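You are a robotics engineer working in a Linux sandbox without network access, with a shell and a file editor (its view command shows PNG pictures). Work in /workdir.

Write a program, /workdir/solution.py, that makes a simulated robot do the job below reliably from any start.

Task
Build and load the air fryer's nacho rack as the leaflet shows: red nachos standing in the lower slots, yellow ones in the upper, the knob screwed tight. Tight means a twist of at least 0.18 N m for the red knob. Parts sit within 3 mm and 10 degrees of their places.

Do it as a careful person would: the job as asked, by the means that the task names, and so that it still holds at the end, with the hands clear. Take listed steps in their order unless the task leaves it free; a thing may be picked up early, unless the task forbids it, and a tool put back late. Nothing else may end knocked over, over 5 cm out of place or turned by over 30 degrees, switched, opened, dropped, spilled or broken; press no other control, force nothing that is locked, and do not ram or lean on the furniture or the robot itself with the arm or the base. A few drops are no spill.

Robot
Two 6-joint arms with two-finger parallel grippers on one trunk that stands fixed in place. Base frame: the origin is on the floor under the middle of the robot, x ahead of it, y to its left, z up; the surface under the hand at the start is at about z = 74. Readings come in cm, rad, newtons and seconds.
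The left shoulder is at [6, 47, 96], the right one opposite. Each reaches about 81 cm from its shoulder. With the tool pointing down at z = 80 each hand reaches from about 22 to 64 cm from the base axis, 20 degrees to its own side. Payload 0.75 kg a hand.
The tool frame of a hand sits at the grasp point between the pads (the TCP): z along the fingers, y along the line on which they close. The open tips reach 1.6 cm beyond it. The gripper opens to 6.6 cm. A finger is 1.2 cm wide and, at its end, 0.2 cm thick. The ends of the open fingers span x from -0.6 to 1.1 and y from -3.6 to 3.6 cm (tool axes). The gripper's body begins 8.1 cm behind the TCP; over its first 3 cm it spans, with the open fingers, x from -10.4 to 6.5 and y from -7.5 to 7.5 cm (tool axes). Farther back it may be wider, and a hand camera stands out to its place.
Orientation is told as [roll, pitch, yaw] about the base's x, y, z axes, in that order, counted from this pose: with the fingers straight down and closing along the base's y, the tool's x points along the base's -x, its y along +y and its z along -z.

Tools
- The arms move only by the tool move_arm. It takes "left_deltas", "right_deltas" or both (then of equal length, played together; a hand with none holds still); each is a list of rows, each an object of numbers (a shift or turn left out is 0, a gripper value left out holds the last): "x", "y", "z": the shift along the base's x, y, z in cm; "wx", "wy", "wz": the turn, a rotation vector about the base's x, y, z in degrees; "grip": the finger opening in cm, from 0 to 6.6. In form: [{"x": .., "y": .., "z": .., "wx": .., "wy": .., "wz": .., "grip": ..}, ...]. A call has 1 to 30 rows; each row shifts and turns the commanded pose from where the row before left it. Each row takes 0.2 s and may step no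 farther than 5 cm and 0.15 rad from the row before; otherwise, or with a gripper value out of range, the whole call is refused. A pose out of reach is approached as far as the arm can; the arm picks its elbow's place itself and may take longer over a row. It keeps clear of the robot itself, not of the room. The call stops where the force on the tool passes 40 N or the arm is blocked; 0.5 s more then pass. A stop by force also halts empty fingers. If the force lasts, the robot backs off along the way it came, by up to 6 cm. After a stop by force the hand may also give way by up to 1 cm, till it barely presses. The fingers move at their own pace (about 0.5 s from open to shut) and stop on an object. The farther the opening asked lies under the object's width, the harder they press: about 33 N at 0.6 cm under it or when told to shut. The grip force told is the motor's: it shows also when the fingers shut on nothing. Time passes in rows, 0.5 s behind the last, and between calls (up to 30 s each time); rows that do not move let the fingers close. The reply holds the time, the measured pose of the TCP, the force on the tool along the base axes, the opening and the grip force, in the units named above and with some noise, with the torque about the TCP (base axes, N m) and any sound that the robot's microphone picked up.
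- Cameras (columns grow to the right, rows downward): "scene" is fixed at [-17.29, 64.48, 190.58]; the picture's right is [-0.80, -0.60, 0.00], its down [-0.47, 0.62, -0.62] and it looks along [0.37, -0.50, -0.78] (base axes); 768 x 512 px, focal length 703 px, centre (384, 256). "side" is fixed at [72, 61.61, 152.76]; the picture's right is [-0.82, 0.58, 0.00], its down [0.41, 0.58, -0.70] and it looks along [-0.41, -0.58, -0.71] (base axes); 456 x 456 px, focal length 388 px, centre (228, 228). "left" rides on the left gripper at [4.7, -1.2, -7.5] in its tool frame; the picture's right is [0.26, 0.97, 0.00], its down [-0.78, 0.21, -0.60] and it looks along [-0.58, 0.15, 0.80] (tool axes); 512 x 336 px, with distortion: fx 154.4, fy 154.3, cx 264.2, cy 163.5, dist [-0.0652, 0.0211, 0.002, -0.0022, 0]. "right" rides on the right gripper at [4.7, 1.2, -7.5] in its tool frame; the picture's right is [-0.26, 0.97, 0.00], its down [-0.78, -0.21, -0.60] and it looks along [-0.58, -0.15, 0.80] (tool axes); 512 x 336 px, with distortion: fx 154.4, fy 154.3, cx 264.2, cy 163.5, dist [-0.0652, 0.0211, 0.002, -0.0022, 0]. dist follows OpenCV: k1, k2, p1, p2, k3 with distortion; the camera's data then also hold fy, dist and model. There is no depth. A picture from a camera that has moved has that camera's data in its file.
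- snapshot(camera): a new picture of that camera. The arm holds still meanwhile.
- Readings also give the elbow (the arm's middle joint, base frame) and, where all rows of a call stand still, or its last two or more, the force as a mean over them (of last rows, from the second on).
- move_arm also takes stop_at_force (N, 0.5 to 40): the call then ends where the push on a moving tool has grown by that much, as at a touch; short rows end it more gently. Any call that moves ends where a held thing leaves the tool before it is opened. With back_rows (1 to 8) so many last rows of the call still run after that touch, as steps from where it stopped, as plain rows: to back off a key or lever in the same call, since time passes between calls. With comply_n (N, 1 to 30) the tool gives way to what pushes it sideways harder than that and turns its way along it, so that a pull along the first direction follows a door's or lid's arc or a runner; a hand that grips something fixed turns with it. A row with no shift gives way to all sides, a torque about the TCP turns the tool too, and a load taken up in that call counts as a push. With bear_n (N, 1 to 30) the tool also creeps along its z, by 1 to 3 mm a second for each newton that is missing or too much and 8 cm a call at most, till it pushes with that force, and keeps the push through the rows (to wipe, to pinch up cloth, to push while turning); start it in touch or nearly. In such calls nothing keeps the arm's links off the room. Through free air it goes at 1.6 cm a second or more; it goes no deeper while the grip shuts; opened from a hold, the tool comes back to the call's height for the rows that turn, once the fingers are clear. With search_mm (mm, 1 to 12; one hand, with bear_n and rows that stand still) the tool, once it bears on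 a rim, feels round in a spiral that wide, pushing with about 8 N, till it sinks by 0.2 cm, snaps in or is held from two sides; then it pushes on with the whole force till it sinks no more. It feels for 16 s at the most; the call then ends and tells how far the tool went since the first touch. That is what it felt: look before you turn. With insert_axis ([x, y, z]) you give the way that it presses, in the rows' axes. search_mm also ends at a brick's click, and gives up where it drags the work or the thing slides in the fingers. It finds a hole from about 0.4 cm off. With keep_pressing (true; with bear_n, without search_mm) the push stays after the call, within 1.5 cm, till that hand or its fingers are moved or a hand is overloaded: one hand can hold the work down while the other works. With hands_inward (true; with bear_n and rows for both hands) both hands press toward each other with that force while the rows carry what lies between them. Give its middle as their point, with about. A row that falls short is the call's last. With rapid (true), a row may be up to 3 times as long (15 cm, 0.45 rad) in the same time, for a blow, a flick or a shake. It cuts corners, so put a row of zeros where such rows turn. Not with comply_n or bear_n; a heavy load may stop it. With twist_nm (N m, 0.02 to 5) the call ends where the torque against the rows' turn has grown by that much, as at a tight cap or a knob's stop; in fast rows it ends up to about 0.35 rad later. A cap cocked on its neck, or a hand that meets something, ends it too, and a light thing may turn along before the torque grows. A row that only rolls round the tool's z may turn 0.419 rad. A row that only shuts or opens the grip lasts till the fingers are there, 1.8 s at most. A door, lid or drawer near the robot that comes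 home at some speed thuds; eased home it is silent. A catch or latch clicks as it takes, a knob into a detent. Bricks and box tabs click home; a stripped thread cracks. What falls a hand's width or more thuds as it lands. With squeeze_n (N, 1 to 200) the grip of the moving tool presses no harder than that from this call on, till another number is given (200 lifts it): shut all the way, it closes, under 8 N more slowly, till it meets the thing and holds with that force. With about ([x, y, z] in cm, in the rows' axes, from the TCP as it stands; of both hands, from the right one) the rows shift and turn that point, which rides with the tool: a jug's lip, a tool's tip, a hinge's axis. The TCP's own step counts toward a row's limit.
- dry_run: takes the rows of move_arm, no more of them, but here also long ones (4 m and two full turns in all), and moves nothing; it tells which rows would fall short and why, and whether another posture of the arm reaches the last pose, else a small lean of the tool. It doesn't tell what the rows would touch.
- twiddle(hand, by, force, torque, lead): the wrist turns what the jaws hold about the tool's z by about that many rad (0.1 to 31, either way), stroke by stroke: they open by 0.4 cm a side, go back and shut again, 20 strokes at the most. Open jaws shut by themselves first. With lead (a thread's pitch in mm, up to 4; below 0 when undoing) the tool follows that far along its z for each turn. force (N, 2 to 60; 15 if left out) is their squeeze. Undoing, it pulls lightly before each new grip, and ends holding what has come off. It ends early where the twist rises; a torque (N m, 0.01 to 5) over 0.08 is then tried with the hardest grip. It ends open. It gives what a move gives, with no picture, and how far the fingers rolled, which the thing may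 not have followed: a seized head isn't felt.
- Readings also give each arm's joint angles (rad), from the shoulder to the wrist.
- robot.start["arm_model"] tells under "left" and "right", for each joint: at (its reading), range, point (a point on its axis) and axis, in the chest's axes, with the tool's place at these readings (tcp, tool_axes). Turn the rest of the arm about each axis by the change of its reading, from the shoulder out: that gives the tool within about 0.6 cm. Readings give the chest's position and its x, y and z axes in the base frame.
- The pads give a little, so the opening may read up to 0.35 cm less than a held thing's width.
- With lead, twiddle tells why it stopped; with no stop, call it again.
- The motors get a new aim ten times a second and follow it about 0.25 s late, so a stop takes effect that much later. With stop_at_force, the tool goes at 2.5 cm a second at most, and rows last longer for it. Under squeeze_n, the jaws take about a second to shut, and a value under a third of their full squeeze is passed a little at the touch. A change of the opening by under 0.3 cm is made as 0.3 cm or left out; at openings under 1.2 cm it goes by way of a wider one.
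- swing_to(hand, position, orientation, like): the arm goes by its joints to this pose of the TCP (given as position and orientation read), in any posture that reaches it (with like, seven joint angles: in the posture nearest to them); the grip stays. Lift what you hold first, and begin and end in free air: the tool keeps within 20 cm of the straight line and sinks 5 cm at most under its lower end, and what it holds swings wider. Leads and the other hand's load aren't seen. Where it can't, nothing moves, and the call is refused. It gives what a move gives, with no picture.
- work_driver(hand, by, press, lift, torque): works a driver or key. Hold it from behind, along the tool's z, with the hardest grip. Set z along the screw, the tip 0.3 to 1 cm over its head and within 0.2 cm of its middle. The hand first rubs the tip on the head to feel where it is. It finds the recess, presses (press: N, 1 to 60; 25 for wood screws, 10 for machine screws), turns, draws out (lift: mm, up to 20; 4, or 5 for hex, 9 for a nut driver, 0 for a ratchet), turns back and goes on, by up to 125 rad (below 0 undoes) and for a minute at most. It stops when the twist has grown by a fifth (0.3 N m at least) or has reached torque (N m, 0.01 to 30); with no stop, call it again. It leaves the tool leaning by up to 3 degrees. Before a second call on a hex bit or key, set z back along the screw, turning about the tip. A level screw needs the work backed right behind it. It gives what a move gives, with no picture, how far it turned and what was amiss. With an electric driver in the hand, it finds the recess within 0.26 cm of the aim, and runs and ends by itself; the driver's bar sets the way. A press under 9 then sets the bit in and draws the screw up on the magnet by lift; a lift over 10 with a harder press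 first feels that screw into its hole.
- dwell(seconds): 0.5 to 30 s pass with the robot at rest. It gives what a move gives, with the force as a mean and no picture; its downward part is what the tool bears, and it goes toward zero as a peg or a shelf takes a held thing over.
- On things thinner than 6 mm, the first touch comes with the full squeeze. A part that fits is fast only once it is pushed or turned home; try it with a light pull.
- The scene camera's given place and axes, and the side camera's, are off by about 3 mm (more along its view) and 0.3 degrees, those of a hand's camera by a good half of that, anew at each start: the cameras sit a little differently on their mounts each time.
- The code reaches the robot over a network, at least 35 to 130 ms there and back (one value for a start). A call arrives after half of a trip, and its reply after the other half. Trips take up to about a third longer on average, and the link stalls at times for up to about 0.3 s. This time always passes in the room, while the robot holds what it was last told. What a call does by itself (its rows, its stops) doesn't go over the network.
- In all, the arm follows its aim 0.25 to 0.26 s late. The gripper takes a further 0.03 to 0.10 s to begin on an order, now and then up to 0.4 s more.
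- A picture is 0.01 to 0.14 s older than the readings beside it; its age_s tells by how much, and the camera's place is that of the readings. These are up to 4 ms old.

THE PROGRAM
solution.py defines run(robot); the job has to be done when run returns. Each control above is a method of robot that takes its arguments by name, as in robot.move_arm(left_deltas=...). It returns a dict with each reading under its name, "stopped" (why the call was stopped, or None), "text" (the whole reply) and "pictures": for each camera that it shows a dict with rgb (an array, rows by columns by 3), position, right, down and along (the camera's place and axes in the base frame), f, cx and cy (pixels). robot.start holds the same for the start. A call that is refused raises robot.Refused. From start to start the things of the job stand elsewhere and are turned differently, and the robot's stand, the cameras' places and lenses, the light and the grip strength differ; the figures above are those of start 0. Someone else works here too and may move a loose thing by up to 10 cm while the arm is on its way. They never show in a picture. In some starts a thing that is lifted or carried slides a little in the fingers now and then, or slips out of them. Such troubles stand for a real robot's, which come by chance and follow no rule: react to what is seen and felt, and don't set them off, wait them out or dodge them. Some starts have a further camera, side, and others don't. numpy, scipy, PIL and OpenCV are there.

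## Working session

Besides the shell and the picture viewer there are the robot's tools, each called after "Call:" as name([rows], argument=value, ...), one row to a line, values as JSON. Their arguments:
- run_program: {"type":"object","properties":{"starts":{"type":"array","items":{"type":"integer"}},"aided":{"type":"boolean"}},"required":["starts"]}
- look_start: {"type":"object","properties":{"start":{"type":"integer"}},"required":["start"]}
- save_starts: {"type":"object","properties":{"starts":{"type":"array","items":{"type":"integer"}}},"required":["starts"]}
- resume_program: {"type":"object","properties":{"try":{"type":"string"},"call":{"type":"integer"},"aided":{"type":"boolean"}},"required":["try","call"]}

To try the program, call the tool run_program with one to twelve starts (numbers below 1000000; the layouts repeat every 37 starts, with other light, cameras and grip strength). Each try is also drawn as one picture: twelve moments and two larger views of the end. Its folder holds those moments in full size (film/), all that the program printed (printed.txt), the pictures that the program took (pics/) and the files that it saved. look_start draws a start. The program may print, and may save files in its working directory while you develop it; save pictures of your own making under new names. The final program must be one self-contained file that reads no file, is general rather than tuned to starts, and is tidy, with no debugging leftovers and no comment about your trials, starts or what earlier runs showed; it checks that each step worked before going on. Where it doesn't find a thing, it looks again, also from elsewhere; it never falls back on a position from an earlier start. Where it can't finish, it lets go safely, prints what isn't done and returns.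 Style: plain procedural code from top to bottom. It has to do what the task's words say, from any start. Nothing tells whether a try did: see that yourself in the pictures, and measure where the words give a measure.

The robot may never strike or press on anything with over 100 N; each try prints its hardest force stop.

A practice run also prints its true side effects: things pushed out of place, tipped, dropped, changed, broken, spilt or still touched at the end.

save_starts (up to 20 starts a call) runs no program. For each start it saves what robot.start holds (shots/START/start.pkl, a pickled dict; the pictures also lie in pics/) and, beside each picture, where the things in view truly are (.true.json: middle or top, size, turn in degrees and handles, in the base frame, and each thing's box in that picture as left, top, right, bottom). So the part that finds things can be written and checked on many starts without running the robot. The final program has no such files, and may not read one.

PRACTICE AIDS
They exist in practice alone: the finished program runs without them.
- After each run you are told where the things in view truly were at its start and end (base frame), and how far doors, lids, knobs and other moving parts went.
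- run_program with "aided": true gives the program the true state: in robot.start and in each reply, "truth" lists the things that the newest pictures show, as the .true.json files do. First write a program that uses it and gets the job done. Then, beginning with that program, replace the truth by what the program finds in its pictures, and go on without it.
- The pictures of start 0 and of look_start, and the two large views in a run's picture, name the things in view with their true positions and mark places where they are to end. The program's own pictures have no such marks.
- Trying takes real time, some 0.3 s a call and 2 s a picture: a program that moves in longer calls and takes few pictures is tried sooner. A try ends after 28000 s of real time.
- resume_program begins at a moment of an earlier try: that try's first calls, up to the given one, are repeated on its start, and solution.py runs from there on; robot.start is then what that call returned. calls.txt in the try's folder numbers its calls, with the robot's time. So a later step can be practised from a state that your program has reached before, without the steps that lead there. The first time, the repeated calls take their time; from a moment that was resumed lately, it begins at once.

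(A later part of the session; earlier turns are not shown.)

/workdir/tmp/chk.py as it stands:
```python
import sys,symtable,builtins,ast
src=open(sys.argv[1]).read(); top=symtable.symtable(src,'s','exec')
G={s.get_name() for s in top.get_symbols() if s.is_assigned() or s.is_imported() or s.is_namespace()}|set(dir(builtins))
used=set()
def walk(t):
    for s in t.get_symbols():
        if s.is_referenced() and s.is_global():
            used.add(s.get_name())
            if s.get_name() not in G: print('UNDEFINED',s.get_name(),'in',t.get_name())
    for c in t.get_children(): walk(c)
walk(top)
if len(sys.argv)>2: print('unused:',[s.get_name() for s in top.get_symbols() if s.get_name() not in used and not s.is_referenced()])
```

```bash
cd /workdir && ls && wc -l src/*.py && cat mk.sh
```

```text
dev_base.py
mk.sh
pics
runs
shots
solution.py
src
start0
tmp
  296 src/a_arm.py
  256 src/b_see.py
   37 src/c_cal.py
  324 src/d_find.py
   67 src/dev.py
  229 src/e_hand.py
  233 src/f_stack.py
  354 src/g_nacho.py
   54 src/h_run.py
 1850 total
#!/bin/bash
# usage: mk.sh experiment.py  (dev build)  |  mk.sh  (final build)
cd /workdir
if [ -n "$1" ]; then cat src/[a-z]_*.py | sed 's/^def run(robot)/def real_run(robot)/' | cat - src/dev.py "$@" > solution.py
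else cat src/[a-z]_*.py | grep -v '#DEV' > solution.py; fi
python3 tmp/chk.py solution.py
```

```bash
cd /workdir && cat src/a_arm.py
```

```text
from types import SimpleNamespace

import cv2
import numpy as np
from scipy.ndimage import gaussian_filter, map_coordinates
from scipy.optimize import least_squares
from scipy.spatial.transform import Rotation

# Lengths are in cm, angles in rad, poses are 4 x 4 matrices in the base frame.
DEG = np.pi / 180
UPPER_ARM, FOREARM, HAND = 30.585, 30.0, 19.98
REACH = 58.0
WIDE = 6.6
GENTLE, FIRM = 3, 200
DOWN = np.diag([-1.0, 1.0, -1.0, 1.0])

job = SimpleNamespace()


class Unfinished(Exception):
    """The job cannot go on."""


class Dropped(Unfinished):
    """A held thing has left the fingers."""


def need(condition, message):
    if not condition:
        raise Unfinished(message)


# ---------------------------------------------------------------- geometry

def shift(x=0.0, y=0.0, z=0.0):
    pose = np.eye(4)
    pose[:3, 3] = x, y, z
    return pose


def turn(x=0.0, y=0.0, z=0.0):
    pose = np.eye(4)
    pose[:3, :3] = cv2.Rodrigues(np.array([x, y, z], float))[0]
    return pose


def placed(x, y, z, yaw=0.0):
    return shift(x, y, z) @ turn(z=yaw)


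def nudge(six):
    return shift(*six[:3]) @ turn(*six[3:])


def turn_of(pose):
    return Rotation.from_matrix(pose[:3, :3]).as_rotvec()


def gap(a, b):
    """Shift and turn from pose a to pose b, along the base's axes."""
    return np.r_[b[:3, 3] - a[:3, 3], turn_of(b @ inv(a))]


def inv(pose):
    return np.linalg.inv(pose)


def apply(pose, points):
    return np.asarray(points, float) @ pose[:3, :3].T + pose[:3, 3]


def yaw_of(pose):
    return np.arctan2(-pose[0, 1], pose[1, 1])


def wrap(angle, period=2 * np.pi):
    return (angle + period / 2) % period - period / 2


def apart(a, b):
    return np.hypot(a[0] - b[0], a[1] - b[1])


def bearing(a, b):
    return np.arctan2(b[1] - a[1], b[0] - a[0])


def heading(angle):
    return np.array([np.cos(angle), np.sin(angle), 0.0])


def tool_at(point, yaw, lean=0.0):
    """Fingers down at the point, the camera looking along yaw, the tips leaning that way."""
    return placed(*point, yaw) @ turn(y=-lean) @ DOWN


# ---------------------------------------------------------------- the arms

def forward(arm, q):
    return (shift(*arm.shoulder) @ turn(z=q[0]) @ turn(y=q[1]) @ shift(z=UPPER_ARM) @ turn(y=q[2])
            @ shift(z=FOREARM) @ turn(z=q[3]) @ turn(y=q[4]) @ turn(z=q[5]) @ shift(z=HAND))


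def wrist(arm, pose):
    return pose[:3, 3] - HAND * pose[:3, 2] - arm.shoulder


def inverse(arm, pose):
    w = wrist(arm, pose)
    waist = np.arctan2(w[1], w[0])
    elbow = np.arccos(np.clip((w @ w - UPPER_ARM ** 2 - FOREARM ** 2) / (2 * UPPER_ARM * FOREARM), -1, 0.96))
    lift = np.arctan2(np.hypot(w[0], w[1]), w[2]) - np.arctan2(FOREARM * np.sin(elbow),
                                                              UPPER_ARM + FOREARM * np.cos(elbow))
    m = (turn(z=waist) @ turn(y=lift + elbow)).T[:3, :3] @ pose[:3, :3]
    return np.array([waist, lift, elbow, np.arctan2(m[1, 2], m[0, 2]), np.arccos(m[2, 2]),
                     np.arctan2(m[2, 1], -m[2, 0])])


def reaches(arm, pose, reach=REACH):
    return np.linalg.norm(wrist(arm, pose)) <= reach


def read_pose(arm, reply):
    pose = shift(*reply[arm.side + "_position"])
    pose[:3, :3] = Rotation.from_euler("xyz", reply[arm.side + "_orientation"]).as_matrix()
    return pose @ DOWN


def take(reply):
    for arm in job.arms:
        arm.q = inverse(arm, read_pose(arm, reply))
        arm.opening = reply[arm.side + "_opening"]
        arm.force = np.array(reply[arm.side + "_contact_force"], float)
        arm.twist = -np.dot(reply[arm.side + "_wrist_torque"], where(arm)[:3, 2])
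    return reply


def where(arm):
    """The true pose of the tool: the readings, corrected by the calibration."""
    return forward(arm, arm.q + arm.offsets)


def aim(arm, q, play):
    """The command that holds the joints at q; each joint trails it by its band of friction."""
    stretch = UPPER_ARM * np.sin(q[1]) + FOREARM * np.sin(q[1] + q[2])
    band = np.array([2.3, 4.5 + 0.31 * stretch, 6.0, 3.2, 3.6, 2.2])
    sag = np.array([0, -0.31 * stretch, 0, 0, 0, 0])
    return forward(arm, q + (play * band + sag) / 1000)


def send(arm, steps, **options):
    """Shift and turn the commanded pose, one step in each row. Returns why the arm stopped, if it did."""
    for first in range(0, len(steps), 30):
        rows = []
        for step in steps[first:first + 30]:
            rows.append(dict(zip(("x", "y", "z", "wx", "wy", "wz"), np.r_[step[:3], step[3:] / DEG].tolist())))
            arm.command = turn(*step[3:]) @ arm.command
        reply = take(job.robot.move_arm(**{arm.side + "_deltas": rows}, **options))
        if reply["stopped"]:
            print('STOPPED', DEV.n, reply['stopped'][:150], arm.q[2]) #DEV
            arm.play, arm.command = np.zeros(6), turn(*turn_of(read_pose(arm, reply)))
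        if arm.holding and (arm.opening < 0.4 * arm.holding or "left the tool" in (reply["stopped"] or "")):
            print('DROPPED', DEV.n, arm.holding, where(arm)[:3, 3]) #DEV
            arm.holding = 0.0
            raise Dropped("a part slipped out of the fingers")
        if reply["stopped"]:
            return reply["stopped"]
    return None


def drive(arm, poses, rest=0, **options):
    """Lead the tool through true poses, one for each row. Returns why it stopped, if it did."""
    q, play, rows = arm.q, arm.play, []
    for pose in poses:
        goal = inverse(arm, pose) - arm.offsets
        after = np.clip(play + (goal - q) / 0.0008, -1, 1)
        if goal[4] < 0.25 or abs(goal[3]) > 1.9 or abs(goal[5]) > 3.0 or goal[2] < 0.33: print('POSTURE', DEV.n, goal / DEG) #DEV
        step = gap(aim(arm, q, play), aim(arm, goal, after))
        parts = int(max(np.linalg.norm(step[:3]) / 4.9, np.linalg.norm(step[3:]) / 0.145)) + 1
        rows += [step / parts] * parts
        q, play = goal, after
    rows += [np.zeros(6)] * rest
    before = arm.q, arm.play #DEV
    arm.play = play
    stopped = send(arm, rows, **options)
    if not stopped: DEV.drives.append((DEV.n, arm.side, *before, q, play, arm.q, len(poses), rest)) #DEV
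    return stopped


def roll(arm, angle, count, rest=0, **options):
    """Turn the hand about its own axis in so many rows, with all other joints at rest."""
    return send(arm, [np.r_[0, 0, 0, arm.command[:3, 2] * angle / count]] * count + [np.zeros(6)] * rest, **options)


def bear(arm, level):
    """Press down from the shoulder alone. At level 1 the arm is about to sink; each level more adds some 4 N."""
    before, arm.play = arm.play, np.r_[arm.play[0], level, arm.play[2:]]
    send(arm, [gap(aim(arm, arm.q, before), aim(arm, arm.q, arm.play))])


def line(arm, start, end, speed):
    """Poses along a straight line, easing in and out; the wrist neither flips nor rolls through its stop."""
    ends = []
    for pose in (start, end):
        facing = bearing(arm.shoulder, pose[:3, 3])
        yaw = facing + wrap(yaw_of(pose) - facing)
        ends.append(np.r_[pose[:3, 3], yaw, turn_of(turn(z=-yaw) @ pose @ DOWN)])
    change = ends[1] - ends[0]
    length = max(np.linalg.norm(change[:3]), 22 * np.linalg.norm(change[3:]))
    count = int(length / (0.2 * speed) * 1.3) + 1
    t = np.arange(1, count + 1) / count
    poses = []
    for v in ends[0] + np.outer(t - 0.1 * np.sin(2 * np.pi * t), change):
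        for share in np.linspace(1, 0, 21):
            pose = placed(*v[:4]) @ turn(*share * v[4:]) @ DOWN
            q = inverse(arm, pose)
            if q[4] > 0.28 and abs(q[3]) < 1.95:
                break
        poses.append(pose)
    return poses


def glide(arm, *stops, speed=16.0, **options):
    poses = [where(arm)]
    for stop in stops:
        poses += line(arm, poses[-1], stop, speed)
    return drive(arm, poses[1:], **options)


def without_reversing(arm, pose):
    """The pose nearest to the given one that needs no raising of the shoulder, whose friction would spoil the aim."""
    goal, shoulder = inverse(arm, pose), arm.q[1] + arm.offsets[1]
    if goal[1] >= shoulder:
        return pose
    others = least_squares(lambda x: gap(pose, forward(arm, np.insert(x, 1, shoulder))) * (1, 1, 1, 6, 6, 6),
                           np.delete(goal, 1)).x
    return forward(arm, np.insert(others, 1, shoulder))


def lower(arm, pose, step=0.4, force=np.inf):
    """Go straight down to the pose in short, corrected steps. Returns how far above it something held the tool.

    The tool counts as held once its steps fall short by 0.6 cm in all, or at once if it also feels that force.
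    """
    held, left, spare = 0.0, where(arm)[2, 3] - pose[2, 3], 2
    for _ in range(50):
        aside = apart(where(arm)[:3, 3], pose[:3, 3])
        spare -= left < 0.08
        if held > 0.6 or (held > 0 and arm.force[2] > force) or (left < 0.08 and (aside < 0.1 or spare < 0)):
            break
        ask = min(step if aside < 0.08 + 0.1 * left else 0.2, left)
        if drive(arm, [without_reversing(arm, shift(z=left - max(ask, 0)) @ pose)]):
            break
        gone = left - (where(arm)[2, 3] - pose[2, 3])
        left -= gone
        held = held + ask - gone if gone < 0.4 * ask else 0.0
        if VERBOSE: print('  lower', DEV.n, round(ask, 2), err(arm, pose), arm.force, arm.opening) #DEV
    return where(arm)[2, 3] - pose[2, 3]


def wiggle(arm, radius, twist):
    """Stir the fingers' ends round from the wrist, turning them to and fro, so that a held part finds its way in."""
    start, t = where(arm), np.arange(1, 25) / 24
    size = np.sin(np.pi * t) * radius / HAND
    return drive(arm, [shift(*start[:3, 3]) @ turn(z=twist * np.sin(2 * np.pi * u)) @ shift(*-start[:3, 3]) @ start
                       @ shift(z=-HAND) @ turn(a * np.cos(8 * np.pi * u), a * np.sin(8 * np.pi * u)) @ shift(z=HAND)
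                       for u, a in zip(t, size)])


def open_to(arm, opening):
    arm.holding = 0.0
    if abs(arm.opening - opening) > 0.15:
        take(job.robot.move_arm(**{arm.side + "_deltas": [{"grip": float(opening)}]}))


def squeeze(arm, force, opening=0.0):
    take(job.robot.move_arm(**{arm.side + "_deltas": [{"grip": opening}]}, squeeze_n=force))


def shut_on(arm, width, force=FIRM):
    """Shut the fingers, slowly at first so that nothing is jolted. Returns whether they hold a thing of that width."""
    for level in sorted({GENTLE, force}):
        squeeze(arm, level)
    arm.holding = arm.opening if max(width - 0.45, 0.05) < arm.opening < width + 0.3 else 0.0
    return arm.holding > 0


def new_arm(side, start):
    shoulder = np.add(start["chest position"], start["arm_model"][side]["point"][1])
    arm = SimpleNamespace(side=side, shoulder=shoulder, offsets=np.zeros(6), play=np.zeros(6), holding=0.0,
                          command=DOWN, tint=table_tint(start["pictures"][side]))
    arm.mount = inv(read_pose(arm, start)) @ camera_pose(start["pictures"][side])
    arm.lens = arm.mount
    return arm
```

```bash
cd /workdir && cat src/b_see.py src/c_cal.py
```

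```text
# ---------------------------------------------------------------- pictures

UNSEEN, BLUE, WOOD, RED, DARK, GREY = range(6)
CELL = 0.4
TABLE_COLOUR = np.array([128.0, 147.0, 168.0])
FINGER = np.array([(x, y, z) for x, z, thick in ((0.75, 1.7, 0.4), (-0.7, 1.7, 0.4), (1.1, -0.5, 1.2), (1.7, -3.0, 3.4),
                                                  (2.2, -6.0, 3.6), (-2.2, -6.5, 3.6)) for y in (-0.03, thick)])


def camera_pose(picture):
    pose = shift(*picture["position"])
    pose[:3, :3] = Rotation.from_matrix(np.array([picture[k] for k in ("right", "down", "along")]).T).as_matrix()
    return pose


def project(view, points):
    local = apply(inv(view.pose), points)
    depth = np.maximum(local[..., 2], 0.05)
    x, y = np.clip(local[..., 0] / depth, -3, 3), np.clip(local[..., 1] / depth, -3, 3)
    k1, k2, p1, p2, k3 = view.dist
    r = x * x + y * y
    g = 1 + r * (k1 + r * (k2 + r * k3))
    x, y = x * g + 2 * p1 * x * y + p2 * (r + 2 * x * x), y * g + p1 * (r + 2 * y * y) + 2 * p2 * x * y
    return np.stack([x, y], -1) * view.focal + view.centre


def outline(view, body, spacing=2.5):
    """Points round the silhouette of a convex body, and the silhouette's direction at each."""
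    local = apply(inv(view.pose), body)
    flat = local[:, :2] / np.maximum(local[:, 2:], 0.05)
    corners = body[cv2.convexHull(flat.astype(np.float32), returnPoints=False).ravel()]
    sides = np.roll(corners, -1, 0) - corners
    pixels = project(view, corners)
    run = np.r_[0, np.cumsum(np.linalg.norm(np.roll(pixels, -1, 0) - pixels, axis=1) + 1e-9)]
    count = int(np.clip(run[-1] / spacing, 20, 240))
    at = np.interp((np.arange(count) + 0.5) / count * run[-1], run, np.arange(len(run)))
    k = at.astype(int)
    return corners[k] + sides[k] * (at - k)[:, None], sides[k] / np.linalg.norm(sides[k], axis=1)[:, None]


def cover(view, body):
    """The pixels that a convex body hides."""
    mask = np.zeros(view.rgb.shape[:2], np.uint8)
    cv2.fillPoly(mask, [np.rint(project(view, outline(view, body)[0])).astype(np.int32)], 1)
    return mask > 0


def grow(mask, cells):
    size = 2 * cells + 1
    return cv2.dilate(mask.astype(np.uint8), cv2.getStructuringElement(cv2.MORPH_ELLIPSE, (size, size))) > 0


def table_tint(picture):
    """The gains that give the table, the bluest large thing in the picture, its usual colour."""
    rgb = cv2.GaussianBlur(np.asarray(picture["rgb"], np.float32), (0, 0), 2).reshape(-1, 3)
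    rgb = rgb[rgb[:, 1] > 85]
    blueness = np.log(rgb[:, 2] + 1) - np.log(rgb[:, 0] + 1)
    return TABLE_COLOUR / np.median(rgb[blueness > np.percentile(blueness, 96) - 0.1], 0)


def make_view(arm, picture):
    """A picture of a hand's camera, with balanced colours and the camera's true pose."""
    rgb = np.asarray(picture["rgb"])
    view = SimpleNamespace(rgb=(rgb * arm.tint).astype(np.float32), dist=picture.get("dist", np.zeros(5)),
                           focal=np.array([picture["f"], picture.get("fy", picture["f"])]),
                           centre=np.array([picture["cx"], picture["cy"]]) - 0.5,
                           q=inverse(arm, camera_pose(picture) @ inv(arm.mount)))
    view.tool = forward(arm, view.q + arm.offsets)
    view.pose = view.tool @ arm.lens
    fingers = [cover(view, apply(view.tool, (FINGER + (0, arm.opening / 2, 0)) * (1, side, 1))) for side in (-1, 1)]
    view.clear = ~grow(fingers[0] | fingers[1], 2)
    return view


def look(arm):
    return make_view(arm, job.robot.snapshot(camera=arm.side)["pictures"][arm.side])


def labels(view):
    """The kind of colour of each pixel."""
    r, g, b = np.moveaxis(cv2.GaussianBlur(view.rgb, (0, 0), 0.7), 2, 0)
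    warm = r - b > 12 + 0.2 * r
    return np.select([~view.clear, warm & (r > 1.75 * g), warm, g < 80, b - r > 8 + 0.09 * g, g < 95],
                     [UNSEEN, RED, WOOD, DARK, BLUE, DARK], GREY).astype(np.uint8)


def sample(view, image, points):
    """The image's values at points of the room; NaN where the camera does not see them."""
    pixels = project(view, points).astype(np.float32)
    values = cv2.remap(np.where(view.clear, image, np.nan).astype(np.float32), pixels[..., 0], pixels[..., 1],
                       cv2.INTER_LINEAR, borderValue=np.nan)
    return np.where(apply(inv(view.pose), points)[..., 2] > 0.5, values, np.nan)


def grid(middle, half, cell, z):
    steps = np.arange(-round(half / cell), round(half / cell) + 1) * cell
    return np.stack(np.broadcast_arrays(middle[0] + steps[:, None], middle[1] + steps, z), -1)


def find_edges(view, image, bodies, width):
    """Where the image rises most steeply on the way out of each body, near its silhouette."""
    points, along = map(np.concatenate, zip(*[outline(view, body) for body in bodies]))
    pixels = project(view, points)
    normals = (project(view, points + 0.01 * along) - pixels)[:, ::-1] * (1, -1)
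    normals /= np.linalg.norm(normals, axis=1)[:, None] + 1e-12
    steps = np.arange(-width - 1.5, width + 1.51, 0.25)
    probes = pixels[:, None] + normals[:, None] * steps[:, None]
    profile = map_coordinates(image, [probes[..., 1], probes[..., 0]], order=1, cval=np.nan)
    seen = np.isfinite(profile).all(1)
    rise = np.nan_to_num(profile[:, 8:] - profile[:, :-8])
    steps = steps[4:-4]
    k = 2 + (rise * np.exp(-0.3 * (steps / width) ** 2))[:, 2:-2].argmax(1)
    before, peak, after = (rise[np.arange(len(k)), k + d] for d in (-2, 0, 2))
    found = seen & (peak > 7) & (peak >= np.maximum(before, after))
    offset = steps[k] + 0.25 * (before - after) / np.minimum(before - 2 * peak + after, -1e-6)
    return points[found], (pixels + normals * offset[:, None])[found], normals[found], seen.sum()


def fit(views, paint, bodies, pose, spread, widths=(6, 3, 2, 1.5)):
    """Fit a thing's pose to its edges in the views.

    paint(view) gives an image that is lower inside the bodies than outside, NaN where it must not
    be used. spread says how far the pose may be off, along and about the thing's own axes.
    Returns the pose, the share of the visible outline that lies on edges, and how many points do.
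    """
    images = [np.where(view.clear, gaussian_filter(paint(view), 0.6), np.nan) for view in views]
    spread, change = np.array(spread, float), np.zeros(6)
    for width in widths:
        now = pose @ nudge(change * spread)
        edges = [find_edges(view, image, [apply(now, body) for body in bodies], width)
                 for view, image in zip(views, images)]

        def misses(x):
            moved = pose @ nudge(x * spread) @ inv(now)
            return np.concatenate([((project(view, apply(moved, points)) - pixels) * normals).sum(1)
                                   for view, (points, pixels, normals, _) in zip(views, edges)])

        for _ in range(5):
            miss = misses(change)
            slope = np.array([misses(change + 1e-4 * e) - miss for e in np.eye(6)]).T / 1e-4
            weight = 1 / (1 + (miss / (0.25 * width)) ** 2) / (0.5 * width) ** 2
            change -= np.linalg.solve(slope.T * weight @ slope + np.eye(6), slope.T @ (weight * miss) + change)
    good = int((abs(misses(change)) < 0.7).sum())
    return pose @ nudge(change * spread), good / max(sum(edge[3] for edge in edges), 1), good


def ring(radius, z, count=40, x=0.0, y=0.0):
    angles = np.arange(count) * 2 * np.pi / count
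    return np.c_[x + radius * np.cos(angles), y + radius * np.sin(angles), np.full(count, z)]


def top_view(views, middle, half, z):
    """Colour kinds on a level plane, each cell taken from the camera most nearly above it."""
    points = grid(middle, half, CELL, z)
    kinds, nearest = np.zeros(points.shape[:2], np.uint8), np.full(points.shape[:2], np.inf)
    for view in views:
        pixels = project(view, points).astype(np.float32)
        seen = cv2.remap(labels(view), pixels[..., 0], pixels[..., 1], cv2.INTER_NEAREST)
        distance = apart(points.T, view.pose[:3, 3]).T
        better = (seen != UNSEEN) & (distance < nearest) & (apply(inv(view.pose), points)[..., 2] > 0.5)
        kinds[better], nearest[better] = seen[better], distance[better]
    return points, kinds


def stand_out(kinds, wanted, outside):
    """For each cell, how well a shape there has the wanted colours and bare table round it.

    outside holds the distance from the shape's rim for the cells round its middle, below 0 within it.
    """
    means = []
    for part, mask in ((outside < 0, np.isin(kinds, wanted)), ((outside > 0.3) & (outside < 2), kinds > BLUE)):
        kernel = (part / part.sum()).astype(np.float32)
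        share, total = (cv2.filter2D(m.astype(np.float32), -1, kernel, borderType=cv2.BORDER_CONSTANT)
                        for m in (kinds != UNSEEN, mask))
        means.append(np.where(share > 0.35, total / np.maximum(share, 0.35), np.nan))
    return np.nan_to_num(means[0] - 0.7 * means[1])


def find_discs(views, colours, radius, z, near, within):
    """The places near a point where a disc of those colours stands out from the table, best first."""
    points, kinds = top_view(views, near, within + radius + 2, z)
    score = stand_out(kinds, colours, np.hypot(*grid((0, 0), radius + 2, CELL, 0).T[:2]) - radius)
    score *= apart(points.T, near).T <= within
    found = []
    while score.max() > 0.33 and len(found) < 30:
        found.append(points[np.unravel_index(score.argmax(), score.shape)])
        score *= apart(points.T, found[-1]).T > radius + 2
    return found


# ---------------------------------------------------------------- the racks

PLATE = 0.27
HOLE_PLACES = [(r * np.cos(a), r * np.sin(a), size) for r, size in ((6.8, 0.733), (4.8, 0.575))
               for a in (22.5 + 45 * np.arange(8)) * DEG]
HOLES = [ring(size, PLATE, 16, x, y) for x, y, size in HOLE_PLACES]


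def rack_paint(view):
    return view.rgb[..., 0]


def match_holes(view, pose, within, degrees=22.5):
    """The shift and turn in its plane that best lay a rack's holes on dark spots."""
    cell = 0.15
    points = grid((0, 0), within + 7.5, cell, PLATE)
    image = sample(view, np.log(rack_paint(view) + 20), apply(pose, points))
    seen = np.isfinite(image)

    def blur(size):
        return gaussian_filter(np.nan_to_num(image), size / cell) / (gaussian_filter(seen * 1.0, size / cell) + 1e-6)

    spots = gaussian_filter(np.clip(blur(0.75) - blur(0.3), -0.1, 0.1) * seen, 0.2 / cell)
    middle, span = len(points) // 2, int(within / cell)
    best = (-np.inf, pose)
    for yaw in np.arange(-degrees, degrees, 1.5) * DEG:
        cells = middle + np.rint(apply(turn(z=yaw), HOLE_PLACES)[:, :2] / cell).astype(int)
        score = sum(spots[i - span:i + span + 1, j - span:j + span + 1] for i, j in cells)
        i, j = np.unravel_index(score.argmax(), score.shape)
        if score[i, j] > best[0]:
            best = score[i, j], pose @ placed((i - span) * cell, (j - span) * cell, 0, yaw)
    return best[1]


def see_rack_freely(view, near):
    """A rack on the table as a camera of unknown tilt sees it, or None."""
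    for middle in find_discs([view], [GREY], 8.4, job.table + 0.5, near, 13)[:2]:
        guess = match_holes(view, shift(middle[0], middle[1], job.table), 1.2)
        for yaw in (0, 22.5 * DEG):
            pose, share, count = fit([view], rack_paint, HOLES, guess @ turn(z=yaw), (1, 1, 1, 0.08, 0.08, 0.05),
                                     (4, 3, 2, 1.5))
            if share > 0.55 and count > 50:
                return pose
    return None


def solve_calibration(arm, sights):
    """Fit the joints' offsets and the camera's seat so that all views show the rack in one place."""
    last = forward(arm, sights[-1][0] + arm.offsets) @ arm.lens @ sights[-1][1]
    doubt = np.r_[0.012, 0.015, 0.015, 0.06, 0.06, 0.06, [0.15] * 3, [0.004] * 3, 5, 5, 0.1, 1]

    def rack(x):
        return placed(last[0, 3] + x[12], last[1, 3] + x[13], job.table + x[14], yaw_of(last) + x[15])

    def errors(x):
        rows = np.array([gap(rack(x), forward(arm, q + x[:6]) @ arm.mount @ nudge(x[6:12]) @ seen)
                         for q, seen in sights])
        rows[:, 5] = wrap(rows[:, 5], 45 * DEG)
        return rows / (0.04, 0.04, 0.05, 0.004, 0.004, 0.002)

    x = doubt * least_squares(lambda u: np.r_[errors(u * doubt).ravel(), u], np.r_[arm.offsets, [0] * 10] / doubt,
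                              loss="soft_l1", f_scale=2).x
    arm.offsets, arm.lens = x[:6], arm.mount @ nudge(x[6:12])
    return rack(x), abs(errors(x)).max()


def vantage(arm, target, distance, yaw=None, lean=0.0):
    """A pose within reach from which the camera sees the target, clear of the fingers."""
    facing = bearing(arm.shoulder, target)
    yaw = facing if yaw is None else yaw
    back = shift(0.22 * distance - 4.7, 0, 7.5 - distance)
    while abs(wrap(yaw - facing)) < 40 * DEG and lean < 45 * DEG and not reaches(arm, tool_at(target, yaw, lean) @ back):
        lean += 2 * DEG
    pose = tool_at(target, yaw, lean) @ back
    while not reaches(arm, pose):
        pose = shift(*-0.5 * heading(facing)) @ pose
    return pose


CALIBRATION_VIEWS = ((0, 0, 24), (45, 0, 20), (85, 28, 19), (95, 0, 16), (15, 0, 15), (-40, 0, 18), (-85, 28, 19),
                     (-95, 0, 21), (-10, 0, 19))


def calibrate(arm, rack):
    """Look at a rack from many sides, to learn where the hand truly is. Returns the rack's pose."""
    sights = []
    for k in range(3 * len(CALIBRATION_VIEWS)):
        yaw, lean, distance = CALIBRATION_VIEWS[k % len(CALIBRATION_VIEWS)]
        middle = rack[:3, 3]
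        travel(arm, vantage(arm, middle, distance, bearing(arm.shoulder, middle) + yaw * DEG, lean * DEG), 6.0, rest=1)
        view = look(arm)
        seen = see_rack_freely(view, middle)
        if seen is None:
            continue
        sights.append((view.q, inv(view.pose) @ seen))
        rack, worst = solve_calibration(arm, sights)
        if worst > 2.5: print('cal', k, six(seen), worst) #DEV
        while worst > 6 and len(sights) > 1:
            sights.pop(0)
            rack, worst = solve_calibration(arm, sights)
        if len(sights) == len(CALIBRATION_VIEWS):
            return rack
    return None
```

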